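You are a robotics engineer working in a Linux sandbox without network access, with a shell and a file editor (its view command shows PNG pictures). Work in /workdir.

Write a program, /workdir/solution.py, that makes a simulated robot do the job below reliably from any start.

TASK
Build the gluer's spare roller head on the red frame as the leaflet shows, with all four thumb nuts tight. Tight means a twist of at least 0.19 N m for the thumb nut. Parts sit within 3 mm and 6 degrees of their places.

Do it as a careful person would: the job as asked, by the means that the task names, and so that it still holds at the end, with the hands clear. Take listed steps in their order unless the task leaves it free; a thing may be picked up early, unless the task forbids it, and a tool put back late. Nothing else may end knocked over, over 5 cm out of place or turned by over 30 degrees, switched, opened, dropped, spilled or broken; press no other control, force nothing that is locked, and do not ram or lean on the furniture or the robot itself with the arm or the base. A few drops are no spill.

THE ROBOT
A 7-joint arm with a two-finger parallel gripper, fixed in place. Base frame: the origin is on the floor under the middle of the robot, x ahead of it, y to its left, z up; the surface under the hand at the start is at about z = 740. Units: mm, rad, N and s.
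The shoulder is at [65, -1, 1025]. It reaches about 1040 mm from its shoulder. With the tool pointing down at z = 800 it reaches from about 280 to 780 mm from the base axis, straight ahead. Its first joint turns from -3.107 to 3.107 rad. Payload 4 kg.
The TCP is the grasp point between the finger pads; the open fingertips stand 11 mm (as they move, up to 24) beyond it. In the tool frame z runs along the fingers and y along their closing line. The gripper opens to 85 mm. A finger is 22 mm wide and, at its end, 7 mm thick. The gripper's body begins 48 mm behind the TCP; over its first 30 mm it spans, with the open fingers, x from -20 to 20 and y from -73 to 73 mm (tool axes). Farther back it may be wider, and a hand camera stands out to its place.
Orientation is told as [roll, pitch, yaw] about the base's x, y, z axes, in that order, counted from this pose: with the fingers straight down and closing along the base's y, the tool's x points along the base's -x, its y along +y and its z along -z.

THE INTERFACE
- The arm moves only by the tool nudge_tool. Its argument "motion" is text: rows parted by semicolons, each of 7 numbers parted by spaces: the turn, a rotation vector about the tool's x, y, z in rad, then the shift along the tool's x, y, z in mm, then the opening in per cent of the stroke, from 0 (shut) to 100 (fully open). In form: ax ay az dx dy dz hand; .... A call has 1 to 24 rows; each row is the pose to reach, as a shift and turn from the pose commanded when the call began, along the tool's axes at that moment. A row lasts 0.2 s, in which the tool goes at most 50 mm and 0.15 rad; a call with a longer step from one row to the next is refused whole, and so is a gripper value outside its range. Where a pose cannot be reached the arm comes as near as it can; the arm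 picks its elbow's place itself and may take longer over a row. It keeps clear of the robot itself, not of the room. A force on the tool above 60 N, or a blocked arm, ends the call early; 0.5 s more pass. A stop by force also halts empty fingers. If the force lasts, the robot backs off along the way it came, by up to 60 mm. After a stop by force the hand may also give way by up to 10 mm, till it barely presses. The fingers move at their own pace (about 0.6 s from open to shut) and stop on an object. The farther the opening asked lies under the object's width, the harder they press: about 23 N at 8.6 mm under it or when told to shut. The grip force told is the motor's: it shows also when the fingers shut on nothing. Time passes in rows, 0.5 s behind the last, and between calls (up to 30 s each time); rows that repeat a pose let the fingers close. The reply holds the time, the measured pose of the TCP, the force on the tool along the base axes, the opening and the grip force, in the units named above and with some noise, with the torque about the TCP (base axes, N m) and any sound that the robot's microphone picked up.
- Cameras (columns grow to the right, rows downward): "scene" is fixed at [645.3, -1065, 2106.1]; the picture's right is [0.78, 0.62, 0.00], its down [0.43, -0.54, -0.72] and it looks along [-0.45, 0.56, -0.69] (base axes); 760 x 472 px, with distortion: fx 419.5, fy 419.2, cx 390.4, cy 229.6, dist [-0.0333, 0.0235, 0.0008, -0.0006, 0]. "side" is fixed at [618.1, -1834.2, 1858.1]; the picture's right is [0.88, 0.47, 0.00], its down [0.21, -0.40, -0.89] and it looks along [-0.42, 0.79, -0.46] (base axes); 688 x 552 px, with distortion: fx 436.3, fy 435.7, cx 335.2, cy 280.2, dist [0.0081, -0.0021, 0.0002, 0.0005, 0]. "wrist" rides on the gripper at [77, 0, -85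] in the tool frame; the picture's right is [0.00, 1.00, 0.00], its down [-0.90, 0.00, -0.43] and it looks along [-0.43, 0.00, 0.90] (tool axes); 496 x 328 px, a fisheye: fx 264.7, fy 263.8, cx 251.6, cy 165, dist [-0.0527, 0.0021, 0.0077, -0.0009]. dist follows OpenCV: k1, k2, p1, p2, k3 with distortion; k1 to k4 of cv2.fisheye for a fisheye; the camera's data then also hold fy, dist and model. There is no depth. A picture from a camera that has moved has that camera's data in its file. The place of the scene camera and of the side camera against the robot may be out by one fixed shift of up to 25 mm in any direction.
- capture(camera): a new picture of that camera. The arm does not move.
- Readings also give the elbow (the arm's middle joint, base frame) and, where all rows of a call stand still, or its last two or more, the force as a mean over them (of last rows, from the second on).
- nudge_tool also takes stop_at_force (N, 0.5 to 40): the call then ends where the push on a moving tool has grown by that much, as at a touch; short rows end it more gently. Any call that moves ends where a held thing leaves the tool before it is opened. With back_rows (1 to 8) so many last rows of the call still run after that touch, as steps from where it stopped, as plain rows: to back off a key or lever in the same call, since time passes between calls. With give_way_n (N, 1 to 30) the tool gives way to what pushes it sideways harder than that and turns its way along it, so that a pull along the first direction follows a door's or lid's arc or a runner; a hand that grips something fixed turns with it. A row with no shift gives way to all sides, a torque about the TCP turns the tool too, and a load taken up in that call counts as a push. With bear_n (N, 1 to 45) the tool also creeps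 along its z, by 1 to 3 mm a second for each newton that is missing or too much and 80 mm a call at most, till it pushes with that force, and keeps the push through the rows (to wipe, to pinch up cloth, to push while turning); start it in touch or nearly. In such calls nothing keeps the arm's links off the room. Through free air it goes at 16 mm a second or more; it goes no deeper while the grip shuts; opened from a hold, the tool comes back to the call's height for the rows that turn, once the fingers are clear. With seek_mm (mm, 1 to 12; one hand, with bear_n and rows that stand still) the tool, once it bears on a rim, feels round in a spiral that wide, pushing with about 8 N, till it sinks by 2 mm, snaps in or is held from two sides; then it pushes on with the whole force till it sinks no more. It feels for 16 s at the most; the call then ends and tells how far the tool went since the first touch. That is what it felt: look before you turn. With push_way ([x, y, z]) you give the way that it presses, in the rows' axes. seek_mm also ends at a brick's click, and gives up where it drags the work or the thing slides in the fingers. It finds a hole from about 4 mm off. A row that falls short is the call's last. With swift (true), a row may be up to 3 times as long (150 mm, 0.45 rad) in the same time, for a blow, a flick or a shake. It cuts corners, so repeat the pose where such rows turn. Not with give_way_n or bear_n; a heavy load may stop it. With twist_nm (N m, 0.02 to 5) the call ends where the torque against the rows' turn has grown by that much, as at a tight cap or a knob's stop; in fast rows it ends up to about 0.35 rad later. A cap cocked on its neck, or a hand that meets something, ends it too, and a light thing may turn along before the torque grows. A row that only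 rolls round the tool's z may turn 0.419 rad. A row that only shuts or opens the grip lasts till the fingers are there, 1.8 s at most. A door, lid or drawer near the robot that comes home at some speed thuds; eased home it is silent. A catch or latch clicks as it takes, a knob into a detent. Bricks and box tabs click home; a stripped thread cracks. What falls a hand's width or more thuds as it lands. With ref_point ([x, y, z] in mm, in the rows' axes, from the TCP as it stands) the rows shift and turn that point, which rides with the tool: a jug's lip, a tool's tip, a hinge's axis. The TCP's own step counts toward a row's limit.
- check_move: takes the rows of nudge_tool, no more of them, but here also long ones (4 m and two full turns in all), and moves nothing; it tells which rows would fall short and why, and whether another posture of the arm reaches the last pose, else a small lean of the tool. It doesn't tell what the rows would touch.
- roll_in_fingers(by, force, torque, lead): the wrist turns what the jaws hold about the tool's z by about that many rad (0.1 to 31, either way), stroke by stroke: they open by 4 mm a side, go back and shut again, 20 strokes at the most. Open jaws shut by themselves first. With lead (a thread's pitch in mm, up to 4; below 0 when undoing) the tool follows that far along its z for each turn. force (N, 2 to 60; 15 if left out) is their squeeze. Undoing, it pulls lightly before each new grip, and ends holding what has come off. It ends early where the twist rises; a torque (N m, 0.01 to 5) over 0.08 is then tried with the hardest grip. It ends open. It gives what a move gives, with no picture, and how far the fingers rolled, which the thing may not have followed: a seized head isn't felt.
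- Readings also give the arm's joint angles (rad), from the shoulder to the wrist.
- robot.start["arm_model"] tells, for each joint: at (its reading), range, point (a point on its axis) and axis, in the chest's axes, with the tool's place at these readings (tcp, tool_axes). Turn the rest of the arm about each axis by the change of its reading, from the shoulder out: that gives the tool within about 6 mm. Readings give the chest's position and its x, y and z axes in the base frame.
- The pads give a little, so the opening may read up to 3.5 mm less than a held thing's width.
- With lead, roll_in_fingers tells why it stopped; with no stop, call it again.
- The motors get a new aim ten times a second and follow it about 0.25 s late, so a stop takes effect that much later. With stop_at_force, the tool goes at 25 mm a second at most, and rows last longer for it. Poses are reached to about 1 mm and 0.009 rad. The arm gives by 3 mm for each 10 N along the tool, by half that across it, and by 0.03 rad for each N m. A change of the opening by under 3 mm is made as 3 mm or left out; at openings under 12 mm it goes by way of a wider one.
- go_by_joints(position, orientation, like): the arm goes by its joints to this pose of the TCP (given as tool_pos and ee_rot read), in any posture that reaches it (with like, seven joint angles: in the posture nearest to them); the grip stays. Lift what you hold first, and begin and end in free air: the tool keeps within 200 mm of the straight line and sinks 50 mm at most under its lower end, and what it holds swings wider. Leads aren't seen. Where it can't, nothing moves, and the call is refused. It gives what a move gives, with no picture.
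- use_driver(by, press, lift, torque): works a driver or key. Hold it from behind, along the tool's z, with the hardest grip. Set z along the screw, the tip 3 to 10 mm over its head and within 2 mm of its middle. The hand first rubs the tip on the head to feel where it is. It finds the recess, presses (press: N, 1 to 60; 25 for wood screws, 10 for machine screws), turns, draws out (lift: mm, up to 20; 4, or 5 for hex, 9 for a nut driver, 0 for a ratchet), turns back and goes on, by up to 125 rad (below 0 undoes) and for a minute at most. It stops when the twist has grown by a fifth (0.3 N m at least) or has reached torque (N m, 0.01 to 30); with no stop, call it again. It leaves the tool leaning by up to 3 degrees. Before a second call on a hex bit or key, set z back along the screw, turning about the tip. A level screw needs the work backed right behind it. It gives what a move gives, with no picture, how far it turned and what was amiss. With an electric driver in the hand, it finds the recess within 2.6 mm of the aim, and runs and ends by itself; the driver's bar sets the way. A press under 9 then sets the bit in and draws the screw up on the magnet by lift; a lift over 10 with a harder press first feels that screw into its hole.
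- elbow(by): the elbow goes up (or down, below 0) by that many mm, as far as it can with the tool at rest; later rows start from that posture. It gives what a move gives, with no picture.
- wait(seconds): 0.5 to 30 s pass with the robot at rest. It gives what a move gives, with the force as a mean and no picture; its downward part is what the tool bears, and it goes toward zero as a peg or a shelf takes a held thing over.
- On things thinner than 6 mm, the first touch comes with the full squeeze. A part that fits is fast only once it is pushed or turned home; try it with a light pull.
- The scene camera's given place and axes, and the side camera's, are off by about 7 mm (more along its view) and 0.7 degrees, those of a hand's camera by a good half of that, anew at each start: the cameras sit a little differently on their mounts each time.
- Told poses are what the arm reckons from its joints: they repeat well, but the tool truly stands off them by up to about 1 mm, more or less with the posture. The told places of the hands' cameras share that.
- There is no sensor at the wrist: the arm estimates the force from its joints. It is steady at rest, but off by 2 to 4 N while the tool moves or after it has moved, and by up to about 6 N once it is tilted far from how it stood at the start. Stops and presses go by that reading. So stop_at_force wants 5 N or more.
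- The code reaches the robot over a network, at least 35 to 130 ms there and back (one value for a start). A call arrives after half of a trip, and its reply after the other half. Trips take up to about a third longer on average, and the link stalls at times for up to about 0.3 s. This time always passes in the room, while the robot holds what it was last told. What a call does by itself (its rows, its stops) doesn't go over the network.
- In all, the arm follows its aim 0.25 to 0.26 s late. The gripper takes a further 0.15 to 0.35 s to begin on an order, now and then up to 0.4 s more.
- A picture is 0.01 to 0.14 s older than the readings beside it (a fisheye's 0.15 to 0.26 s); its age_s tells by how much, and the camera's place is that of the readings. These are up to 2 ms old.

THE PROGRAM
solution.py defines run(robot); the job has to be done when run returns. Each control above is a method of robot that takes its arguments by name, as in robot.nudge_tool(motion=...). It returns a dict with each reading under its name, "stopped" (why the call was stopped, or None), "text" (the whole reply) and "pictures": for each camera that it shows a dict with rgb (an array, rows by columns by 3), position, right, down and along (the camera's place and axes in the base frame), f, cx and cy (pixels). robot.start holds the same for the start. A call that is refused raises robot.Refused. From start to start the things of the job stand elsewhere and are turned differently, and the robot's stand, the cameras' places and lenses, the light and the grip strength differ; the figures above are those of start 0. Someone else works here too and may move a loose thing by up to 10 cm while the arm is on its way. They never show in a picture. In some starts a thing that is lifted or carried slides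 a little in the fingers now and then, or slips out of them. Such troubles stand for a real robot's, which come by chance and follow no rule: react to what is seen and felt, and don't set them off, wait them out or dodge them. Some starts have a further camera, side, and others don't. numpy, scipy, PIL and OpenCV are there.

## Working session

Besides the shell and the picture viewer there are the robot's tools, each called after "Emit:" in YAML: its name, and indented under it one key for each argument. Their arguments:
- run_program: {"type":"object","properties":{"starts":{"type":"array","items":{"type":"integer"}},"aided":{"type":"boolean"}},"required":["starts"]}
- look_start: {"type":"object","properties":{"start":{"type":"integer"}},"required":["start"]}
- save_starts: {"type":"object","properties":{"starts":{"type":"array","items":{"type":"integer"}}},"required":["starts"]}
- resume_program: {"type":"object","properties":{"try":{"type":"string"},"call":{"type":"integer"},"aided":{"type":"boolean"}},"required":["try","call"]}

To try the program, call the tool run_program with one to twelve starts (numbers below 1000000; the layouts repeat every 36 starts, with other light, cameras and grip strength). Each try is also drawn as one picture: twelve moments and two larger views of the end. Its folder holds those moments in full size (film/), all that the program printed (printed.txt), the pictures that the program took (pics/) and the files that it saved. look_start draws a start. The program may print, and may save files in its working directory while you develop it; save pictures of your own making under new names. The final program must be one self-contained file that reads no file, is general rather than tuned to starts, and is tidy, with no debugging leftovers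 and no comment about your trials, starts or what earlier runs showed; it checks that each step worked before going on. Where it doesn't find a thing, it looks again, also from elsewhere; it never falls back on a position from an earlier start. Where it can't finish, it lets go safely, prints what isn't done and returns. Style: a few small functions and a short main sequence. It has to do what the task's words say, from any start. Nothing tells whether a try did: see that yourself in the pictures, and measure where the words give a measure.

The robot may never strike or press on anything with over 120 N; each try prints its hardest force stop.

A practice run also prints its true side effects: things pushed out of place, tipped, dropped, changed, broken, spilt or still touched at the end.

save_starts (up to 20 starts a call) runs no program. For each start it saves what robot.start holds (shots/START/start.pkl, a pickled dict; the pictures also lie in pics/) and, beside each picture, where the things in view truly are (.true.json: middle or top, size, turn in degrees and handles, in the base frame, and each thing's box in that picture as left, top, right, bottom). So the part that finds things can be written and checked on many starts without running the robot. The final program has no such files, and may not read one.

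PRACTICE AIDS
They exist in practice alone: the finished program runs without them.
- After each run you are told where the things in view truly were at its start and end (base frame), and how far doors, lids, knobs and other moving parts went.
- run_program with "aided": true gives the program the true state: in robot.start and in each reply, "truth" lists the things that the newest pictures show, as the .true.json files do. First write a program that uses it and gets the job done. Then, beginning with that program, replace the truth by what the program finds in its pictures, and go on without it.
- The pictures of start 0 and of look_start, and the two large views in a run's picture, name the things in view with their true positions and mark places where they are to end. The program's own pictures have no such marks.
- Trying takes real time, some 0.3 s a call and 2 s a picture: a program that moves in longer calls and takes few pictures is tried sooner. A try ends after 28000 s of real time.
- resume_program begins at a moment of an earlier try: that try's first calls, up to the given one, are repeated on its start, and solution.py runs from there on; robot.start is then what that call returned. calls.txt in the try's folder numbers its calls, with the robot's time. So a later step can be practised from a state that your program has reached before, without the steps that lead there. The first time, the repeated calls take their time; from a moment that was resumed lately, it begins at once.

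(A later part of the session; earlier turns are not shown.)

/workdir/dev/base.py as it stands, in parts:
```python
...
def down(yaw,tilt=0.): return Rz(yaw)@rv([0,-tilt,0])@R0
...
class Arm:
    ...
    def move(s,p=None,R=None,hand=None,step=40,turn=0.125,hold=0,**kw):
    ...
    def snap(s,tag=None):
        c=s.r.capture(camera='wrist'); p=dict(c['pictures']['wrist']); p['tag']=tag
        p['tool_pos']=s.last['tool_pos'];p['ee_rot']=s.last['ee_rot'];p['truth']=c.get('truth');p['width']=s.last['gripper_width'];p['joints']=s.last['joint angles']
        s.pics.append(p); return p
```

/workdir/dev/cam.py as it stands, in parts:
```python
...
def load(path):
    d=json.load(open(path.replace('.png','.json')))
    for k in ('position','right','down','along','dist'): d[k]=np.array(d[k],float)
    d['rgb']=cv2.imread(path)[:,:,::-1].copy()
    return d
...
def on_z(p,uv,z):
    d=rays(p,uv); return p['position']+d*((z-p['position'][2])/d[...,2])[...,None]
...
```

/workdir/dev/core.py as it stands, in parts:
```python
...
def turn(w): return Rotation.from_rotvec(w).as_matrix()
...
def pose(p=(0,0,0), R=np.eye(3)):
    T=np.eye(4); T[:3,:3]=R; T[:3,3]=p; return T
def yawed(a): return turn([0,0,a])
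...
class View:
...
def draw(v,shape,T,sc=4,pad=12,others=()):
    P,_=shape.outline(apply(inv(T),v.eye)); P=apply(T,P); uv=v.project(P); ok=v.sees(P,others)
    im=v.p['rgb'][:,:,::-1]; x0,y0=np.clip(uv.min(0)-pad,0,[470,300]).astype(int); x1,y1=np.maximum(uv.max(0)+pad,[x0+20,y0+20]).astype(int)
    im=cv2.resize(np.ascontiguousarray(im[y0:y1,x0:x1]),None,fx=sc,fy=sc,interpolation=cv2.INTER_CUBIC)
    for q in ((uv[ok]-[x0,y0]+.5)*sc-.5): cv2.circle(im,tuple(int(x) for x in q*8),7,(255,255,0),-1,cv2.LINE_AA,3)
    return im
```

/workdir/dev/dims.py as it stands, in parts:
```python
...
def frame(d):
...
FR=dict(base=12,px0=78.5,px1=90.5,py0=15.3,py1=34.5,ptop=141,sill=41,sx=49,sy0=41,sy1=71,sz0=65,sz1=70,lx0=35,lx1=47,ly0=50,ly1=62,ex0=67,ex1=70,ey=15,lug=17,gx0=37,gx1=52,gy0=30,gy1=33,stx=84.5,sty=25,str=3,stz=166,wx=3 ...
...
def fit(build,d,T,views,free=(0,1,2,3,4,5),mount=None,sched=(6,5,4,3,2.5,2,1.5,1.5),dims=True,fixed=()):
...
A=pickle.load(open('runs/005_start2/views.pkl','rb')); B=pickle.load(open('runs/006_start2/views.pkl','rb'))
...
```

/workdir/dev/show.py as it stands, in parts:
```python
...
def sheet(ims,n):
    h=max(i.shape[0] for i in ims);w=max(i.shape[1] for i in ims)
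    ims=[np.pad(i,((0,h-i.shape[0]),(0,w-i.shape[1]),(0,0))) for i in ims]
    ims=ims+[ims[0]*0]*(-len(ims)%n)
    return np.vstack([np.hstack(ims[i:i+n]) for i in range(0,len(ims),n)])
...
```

View /workdir/pics/a.png

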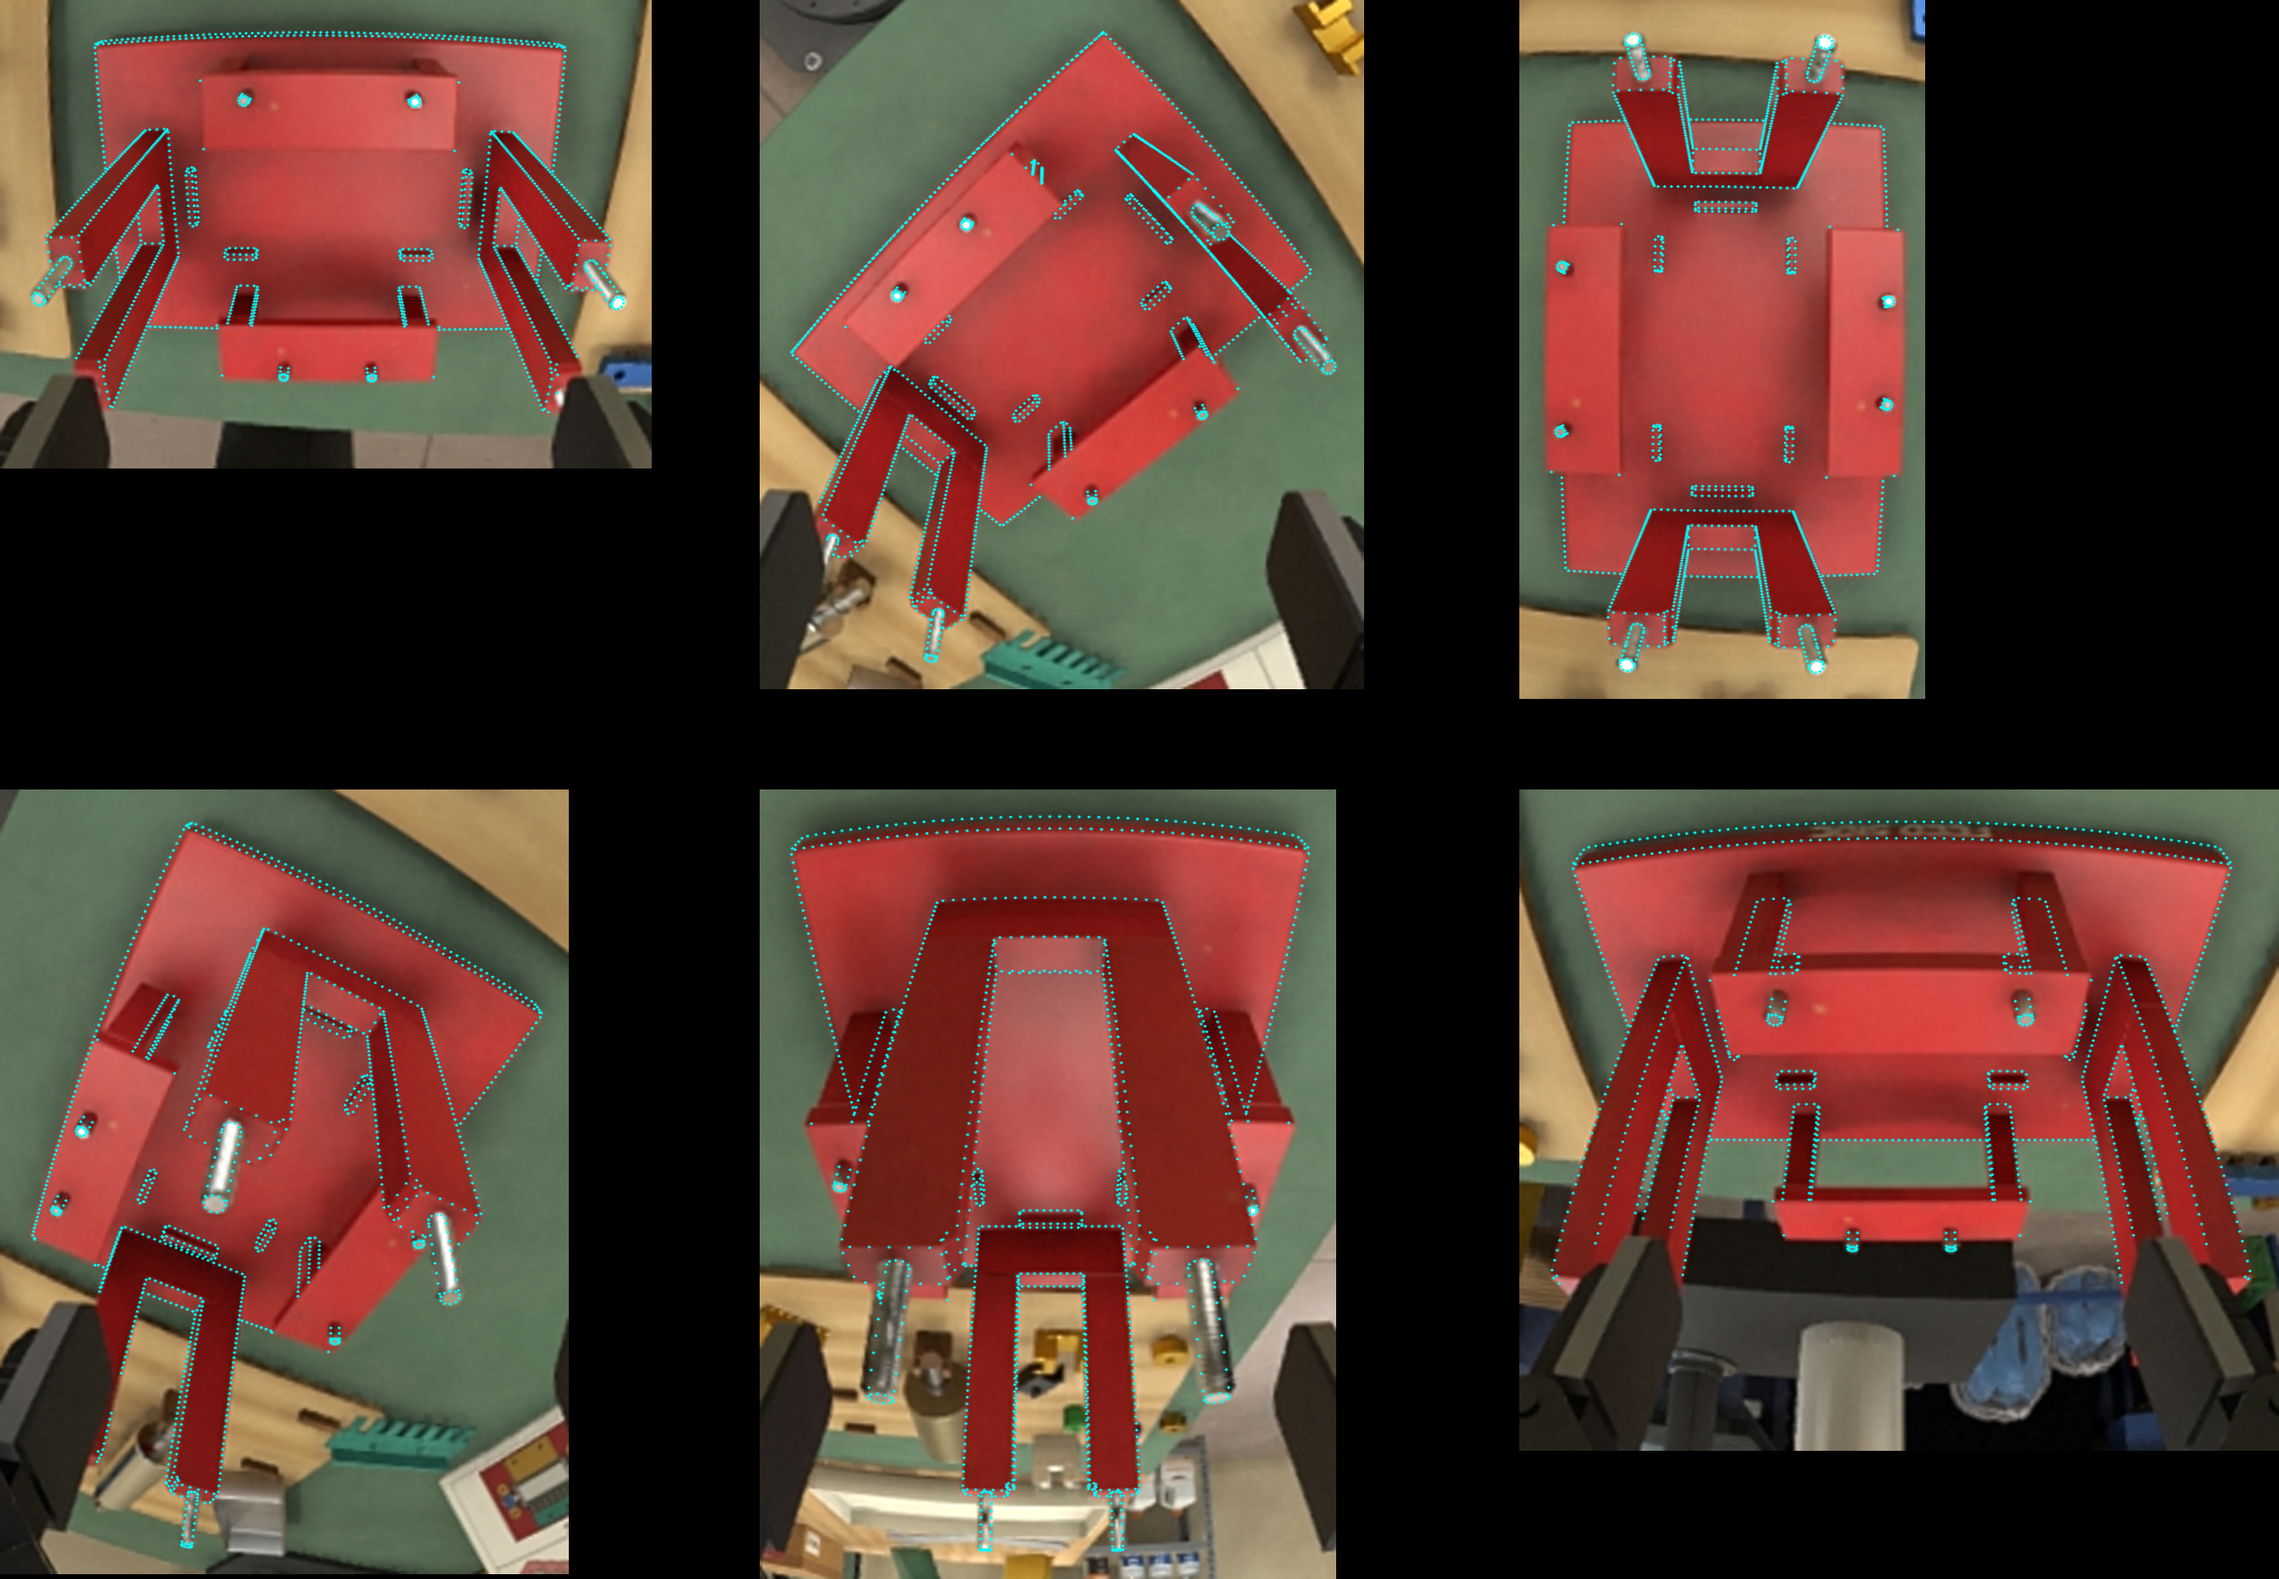

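```bash
cd /workdir; cat > dev/dims2.py <<'E'
from dims import *
V=[View(p,m0) for p in A[:14]+B[11:16]]
FR.update(px0=79,px1=91,py0=15,py1=35,ptop=142.5,sill=40,sx=50,sy0=42,sy1=72,sz0=65,sz1=71,lx0=38,lx1=49,ly0=52,ly1=68,lug=20,stx=85,sty=26,stz=166,wy=63,ny=63)
d,T,m=fit(frame,FR,pose([462,-17.3,740],yawed(np.radians(94))),V,mount=m0,free=(0,1,2,5),sched=(3,3,2.5,2,2,1.5,1.5),fixed=('str','pr'))
S=[draw(V[i],frame(d),T,1.6) for i in (17,18)]
def go(build,d,p,yaw,ps,show,sc,free=(0,1,5),R=np.eye(3),**k):
    V=[View(q,m) for q in ps]; d,T,_=fit(build,d,pose(p,yawed(np.radians(yaw))@R),V,free=free,sched=(4,3,3,2.5,2,1.5,1.5,1.2),**k)
    S.extend(draw(V[i],build(d),T,sc,6) for i in show)
b=dict(t=10.5,b=14.5,g=6.5,l=20.5,u=6.5)
go(block,dict(b,n=6,h=22),[438,185,749],-90,A[14:18]+B[3:7],[4],5)
go(block,dict(b,n=31.5,h=47.5),[428,398,749],-78,A[22:26]+B[0:3],[4],4)
go(block,dict(t=10.5,b=14.5,g=6.5,l=20.5,n=1,h=12,pr=3.3,peg=20),[454,241,749],152,A[18:22]+B[7:9],[4],5)
go(ring,dict(r=10,h=17.5,hole=4),[419,319,749],0,A[26:30]+A[30:32]+B[10:11],[0],8)
go(bar,dict(t=9,l=37,h=10,y=26,hole=4),[370,365,758],0,A[30:34]+A[22:26],[0],3.5)
v=View(A[30],m); import cam
q=dict(A[30]); q['position']=v.eye; q['right'],q['down'],q['along']=v.T[:3,:3].T
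n=cam.on_z(q,np.array([130+157/1.3,65+48/1.3]),752); print(n)
go(ring,dict(r=12,h=12,hole=3),[n[0],n[1],740],0,A[30:34],[0,2],8)
go(roller,dict(r=23.5,l=55,s=6,e=100,c=8,c0=70,c1=73),[522,275,775],-90,A[34:38]+B[9:11],[1],1.8,free=(0,1,2,5))
go(roller,dict(r=18,l=55,s=6,e=100,c=8,c0=70,c1=73),[522,-315,775],-90,A[50:54],[1],1.8,free=(0,1,2,5))
go(plate,dict(l=55,w=25,t=3,f=52,h=15,hx=32,hy=13,hole=3),[649,222,749],-130,A[38:42],[1],2.5)
go(trough,dict(l=66,w=29,wi=27,li=64,b=2,h=27),[644,-359,749],-60,A[42:46],[1],2.2)
go(comb,dict(l=55,w=25,y0=-5,t=3,tz=0,f=22,h=15,p=16,tw=4,hx=20,hy=13,hole=3),[685,-193,746],-170,A[46:50],[1,3],2.5,free=(0,1,2,3,4,5),R=turn([0,-.1,0]),fixed=('tz','h'))
cv2.imwrite('pics/a.png',sheet([s[:400,:450] for s in S],4))
E
cd /workdir; PYTHONPATH=dev python3 dev/dims2.py
```

```text
Traceback (most recent call last):
  File "/workdir/dev/dims2.py", line 1, in <module>
    from dims import *
  File "/workdir/dev/dims.py", line 2, in <module>
    from core import *; from show import sheet
    ^^^^^^^^^^^^^^^^^^
  File "/workdir/dev/core.py", line 1, in <module>
    import numpy as np, cv2
ModuleNotFoundError: No module named 'cv2'
```

View /workdir/pics/a.png

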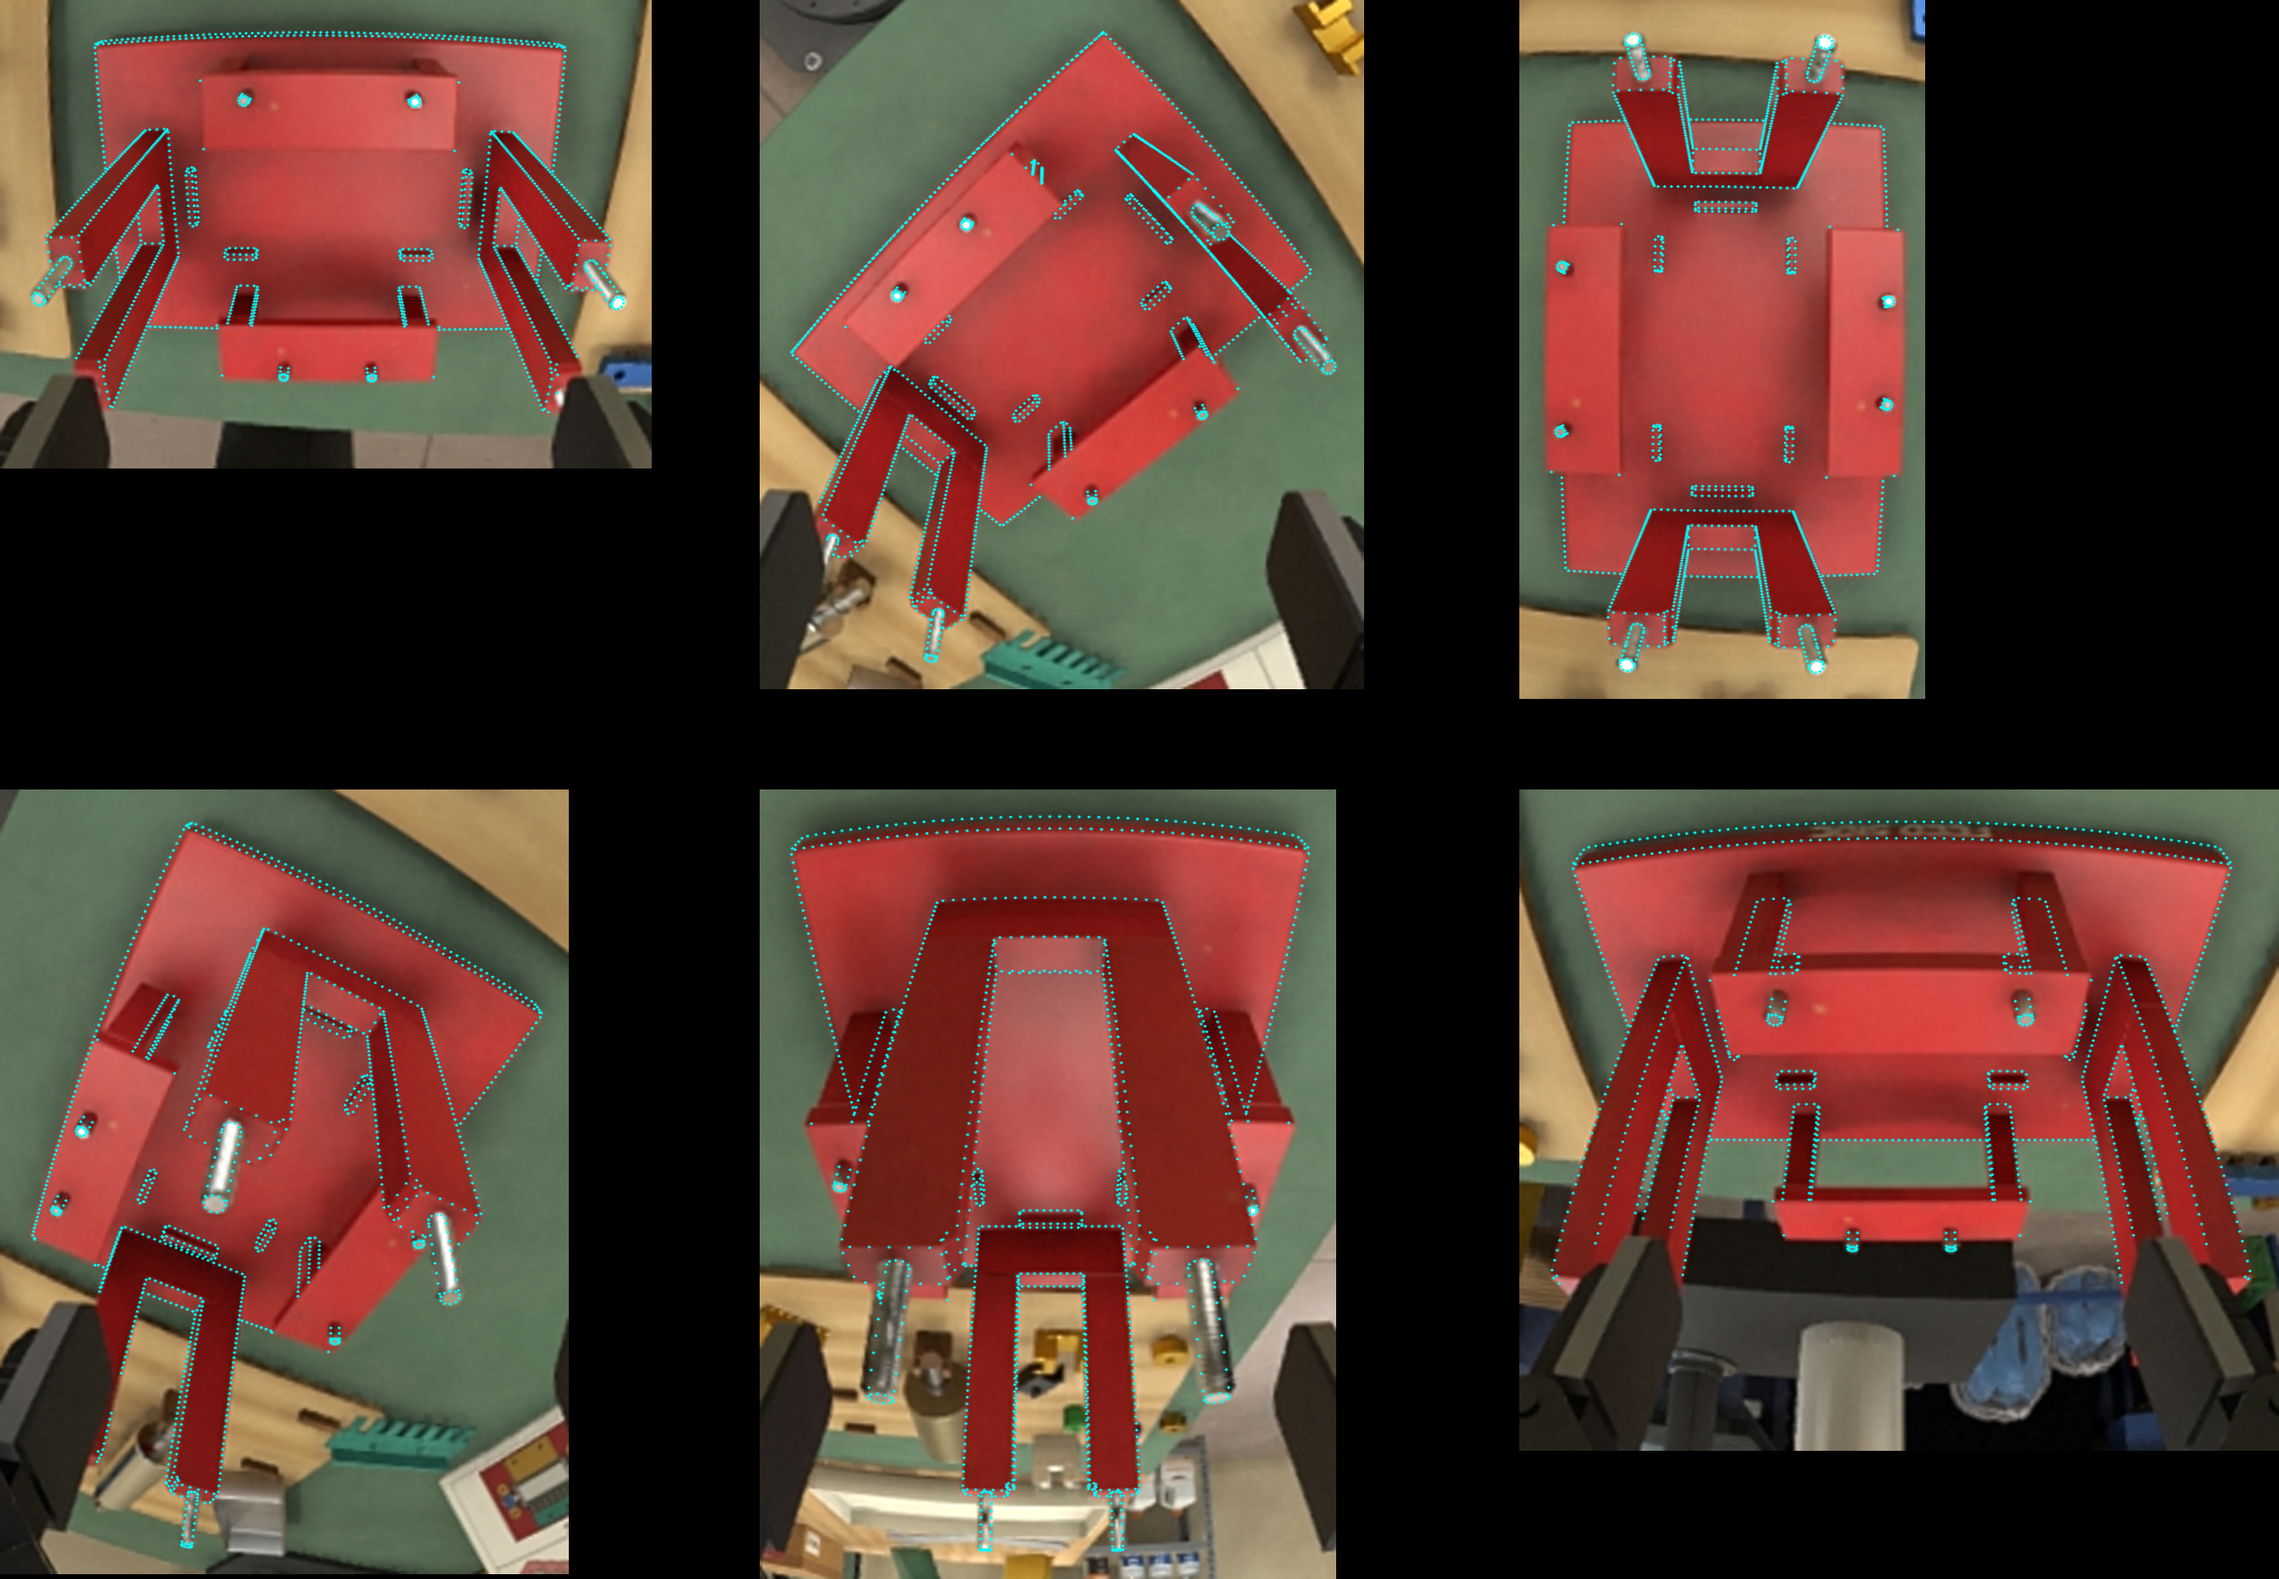

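```bash
cd /workdir; python3 dev/dims2.py
```

```text
{'base': 8.36, 'px0': 79.6, 'px1': 91.03, 'py0': 15.16, 'py1': 34.92, 'ptop': 138.39, 'sill': 35.4, 'sx': 49.81, 'sy0': 41.59, 'sy1': 72.05, 'sz0': 66.74, 'sz1': 66.83, 'lx0': 39.57, 'lx1': 49.54, 'ly0': 52.33, 'ly1': 70.1, 'ex0': 67.02, 'ex1': 70.11, 'ey': 14.57, 'lug': 16.08, 'gx0': 37.1, 'gx1': 53.24, 'gy0': 30.16, 'gy1': 33.08, 'stx': 85.44, 'sty': 26.13, 'str': 3.0, 'stz': 160.78, 'wx': 31.92, 'wy': 63.2, 'nx': 20.35, 'ny': 63.15, 'pr': 2.5, 'pz': 75.86} 
  pose [461.86 -17.29 744.47] [ 0.    0.   94.04] med 0.31 [-0.2963986  -1.84224885  3.46306971 -0.69428456  0.66717552  0.08193527]
{'t': 10.31, 'b': 14.42, 'g': 6.59, 'l': 20.48, 'u': 6.37, 'n': 7.03, 'h': 22.5} 
  pose [437.23 185.31 749.  ] [  0.    0.  -90.1] med 0.35 None
{'t': 10.36, 'b': 14.54, 'g': 6.68, 'l': 20.57, 'u': 6.37, 'n': 32.29, 'h': 48.14} 
  pose [427.04 398.19 749.  ] [  0.     0.   -78.63] med 0.33 None
{'t': 10.48, 'b': 14.53, 'g': 6.79, 'l': 20.45, 'n': 1.0, 'h': 14.44, 'pr': 3.38, 'peg': 20.05} 
  pose [453.32 241.28 749.  ] [  0.     0.   151.76] med 0.36 None
{'r': 9.89, 'h': 18.25, 'hole': 3.72} 
  pose [417.91 319.27 749.  ] [0. 0. 0.] med 0.34 None
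{'t': 8.74, 'l': 36.81, 'h': 10.39, 'y': 26.16, 'hole': 3.67} 
  pose [368.85 365.24 758.  ] [ 0.    0.   -0.12] med 0.31 None
[325.30284732 358.80861491 752.        ]
{'r': 12.36, 'h': 15.44, 'hole': 3.0} 
  pose [324.85 358.44 740.  ] [ 0.  0. -0.] med 0.22 None
{'r': 23.34, 'l': 54.78, 's': 5.94, 'e': 100.41, 'c': 8.75, 'c0': 70.83, 'c1': 73.82} 
  pose [520.95 275.56 775.26] [  0.     0.   -90.17] med 0.33 None
{'r': 17.92, 'l': 54.76, 's': 5.97, 'e': 100.67, 'c': 8.32, 'c0': 71.12, 'c1': 74.13} 
  pose [ 521.57 -314.47  775.05] [  0.     0.   -90.15] med 0.32 None
{'l': 55.29, 'w': 24.86, 't': 3.36, 'f': 51.52, 'h': 14.82, 'hx': 32.16, 'hy': 12.12, 'hole': 3.61} 
  pose [648.27 222.65 749.  ] [   0.      0.   -129.63] med 0.31 None
{'l': 65.62, 'w': 28.5, 'wi': 26.73, 'li': 64.02, 'b': 0.95, 'h': 27.08} 
  pose [ 643.43 -358.48  749.  ] [  0.     0.   -60.12] med 0.3 None
{'l': 54.85, 'w': 24.83, 'y0': -4.84, 't': 2.76, 'tz': 0.0, 'f': 21.37, 'h': 15.0, 'p': 15.03, 'tw': 3.72, 'hx': 20.11, 'hy': 12.03, 'hole': 3.34} 
  pose [ 683.29 -192.55  746.92] [  -1.13   -5.65 -169.89] med 0.27 None
```

```bash
cd /workdir; cat dev/base.py > solution.py; cat >> solution.py <<'E'
def run(robot):
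    import time
    a=Arm(robot)
    F=[t for t in robot.start['truth'] if t['name']=='roller frame'][0]; C=np.array(F['centre'])
    az=np.arctan2(C[1],C[0]-60)
    def top(c,tag,rel=0.,tilt=-.446):
        az=np.arctan2(c[1],c[0]-60); R=down(az+np.pi+rel,tilt); p=c-R@CAM
        w=p-309.5*R[:,2]-SH; ex=np.hypot(*w[:2])-np.sqrt(722**2-w[2]**2)
        if ex>0: p[:2]-=ex*w[:2]/np.hypot(*w[:2])
        a.move(p,R,hold=1); a.snap(tag)
    a.move([a.p[0],a.p[1],1080])
    top(np.array([60+480*np.cos(.4),480*np.sin(.4),1170]),'sweep')
    for rel in (-2.2,-.75,.75,2.2):
        tilt=-.1 if abs(rel)>1 else -.35
        R=down(az+np.pi+rel,tilt); top(C+[0,0,-20]-R@ALONG*260,'frame',rel,tilt)
    u=np.array([np.cos(az),np.sin(az),0]);v=np.array([-u[1],u[0],0])
    for du,dv in ((-70,190),(-70,390),(130,390),(130,190),(130,-190),(130,-390),(-70,-390),(-70,-190)):
        c=C+du*u+dv*v; c[2]=1030
        if (du,dv)==(130,-190): a.move(a.p+[0,0,50]-60*u)
        if du>0: c[2]=1040
        top(c,'survey')
    a.move(hand=25,hold=4); a.snap('hand')
    pickle.dump(a.pics,open('views.pkl','wb'))
E
python3 - <<'E'
import sys,json; sys.path.insert(0,'dev')
from cam import *
# leaflet clearance check for the survey: triangulate nothing, just print bench geometry in frame-centred axes
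for s in range(20):
    T=json.load(open(f'shots/{s}/pics/000_scene.true.json'))['things']
    C=np.array([t for t in T if t['name']=='roller frame'][0]['centre']); az=np.arctan2(C[1],C[0]-60)
    u=np.array([np.cos(az),np.sin(az),0]);v=np.array([-u[1],u[0],0]); P=np.array([t['centre'] for t in T])-C
    F=[t for t in T if t['name']=='roller frame'][0]; y=np.radians(F['yaw'])
    st=[np.hypot(C[0]-60+i*85*np.cos(y)-j*26*np.sin(y),C[1]+i*85*np.sin(y)+j*26*np.cos(y)) for i in(1,-1) for j in (1,-1)]
    print(s,'u',(P@u).min().round(),(P@u).max().round(),'v',(P@v).min().round(),(P@v).max().round(),'far stud',round(max(st)),'near',round(min(st)))
E
```

```text
0 u -269.0 171.0 v -385.0 392.0 far stud 558 near 477
1 u -171.0 240.0 v -391.0 386.0 far stud 631 near 454
2 u -117.0 230.0 v -392.0 414.0 far stud 446 near 377
3 u -127.0 251.0 v -380.0 406.0 far stud 671 near 496
4 u -197.0 161.0 v -391.0 382.0 far stud 770 near 593
5 u -126.0 209.0 v -415.0 354.0 far stud 610 near 440
6 u -249.0 289.0 v -324.0 350.0 far stud 545 near 370
7 u -177.0 278.0 v -389.0 359.0 far stud 525 near 352
8 u -215.0 243.0 v -370.0 407.0 far stud 655 near 479
9 u -245.0 140.0 v -377.0 388.0 far stud 594 near 417
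10 u -183.0 147.0 v -405.0 366.0 far stud 625 near 455
11 u -264.0 180.0 v -390.0 360.0 far stud 588 near 535
12 u -237.0 191.0 v -373.0 372.0 far stud 728 near 551
13 u -118.0 268.0 v -383.0 393.0 far stud 567 near 392
14 u -228.0 208.0 v -354.0 406.0 far stud 579 near 401
15 u -116.0 288.0 v -361.0 423.0 far stud 636 near 462
16 u -171.0 260.0 v -391.0 381.0 far stud 624 near 451
17 u -175.0 177.0 v -361.0 420.0 far stud 651 near 474
18 u -178.0 199.0 v -380.0 381.0 far stud 539 near 471
19 u -173.0 191.0 v -384.0 395.0 far stud 616 near 554
```

```bash
cd /workdir; sed -i 's/c\[2\]=1030/c[2]=1045/; s/c\[2\]=1040/c[2]=1045/' solution.py
```

```text
(no output)
```

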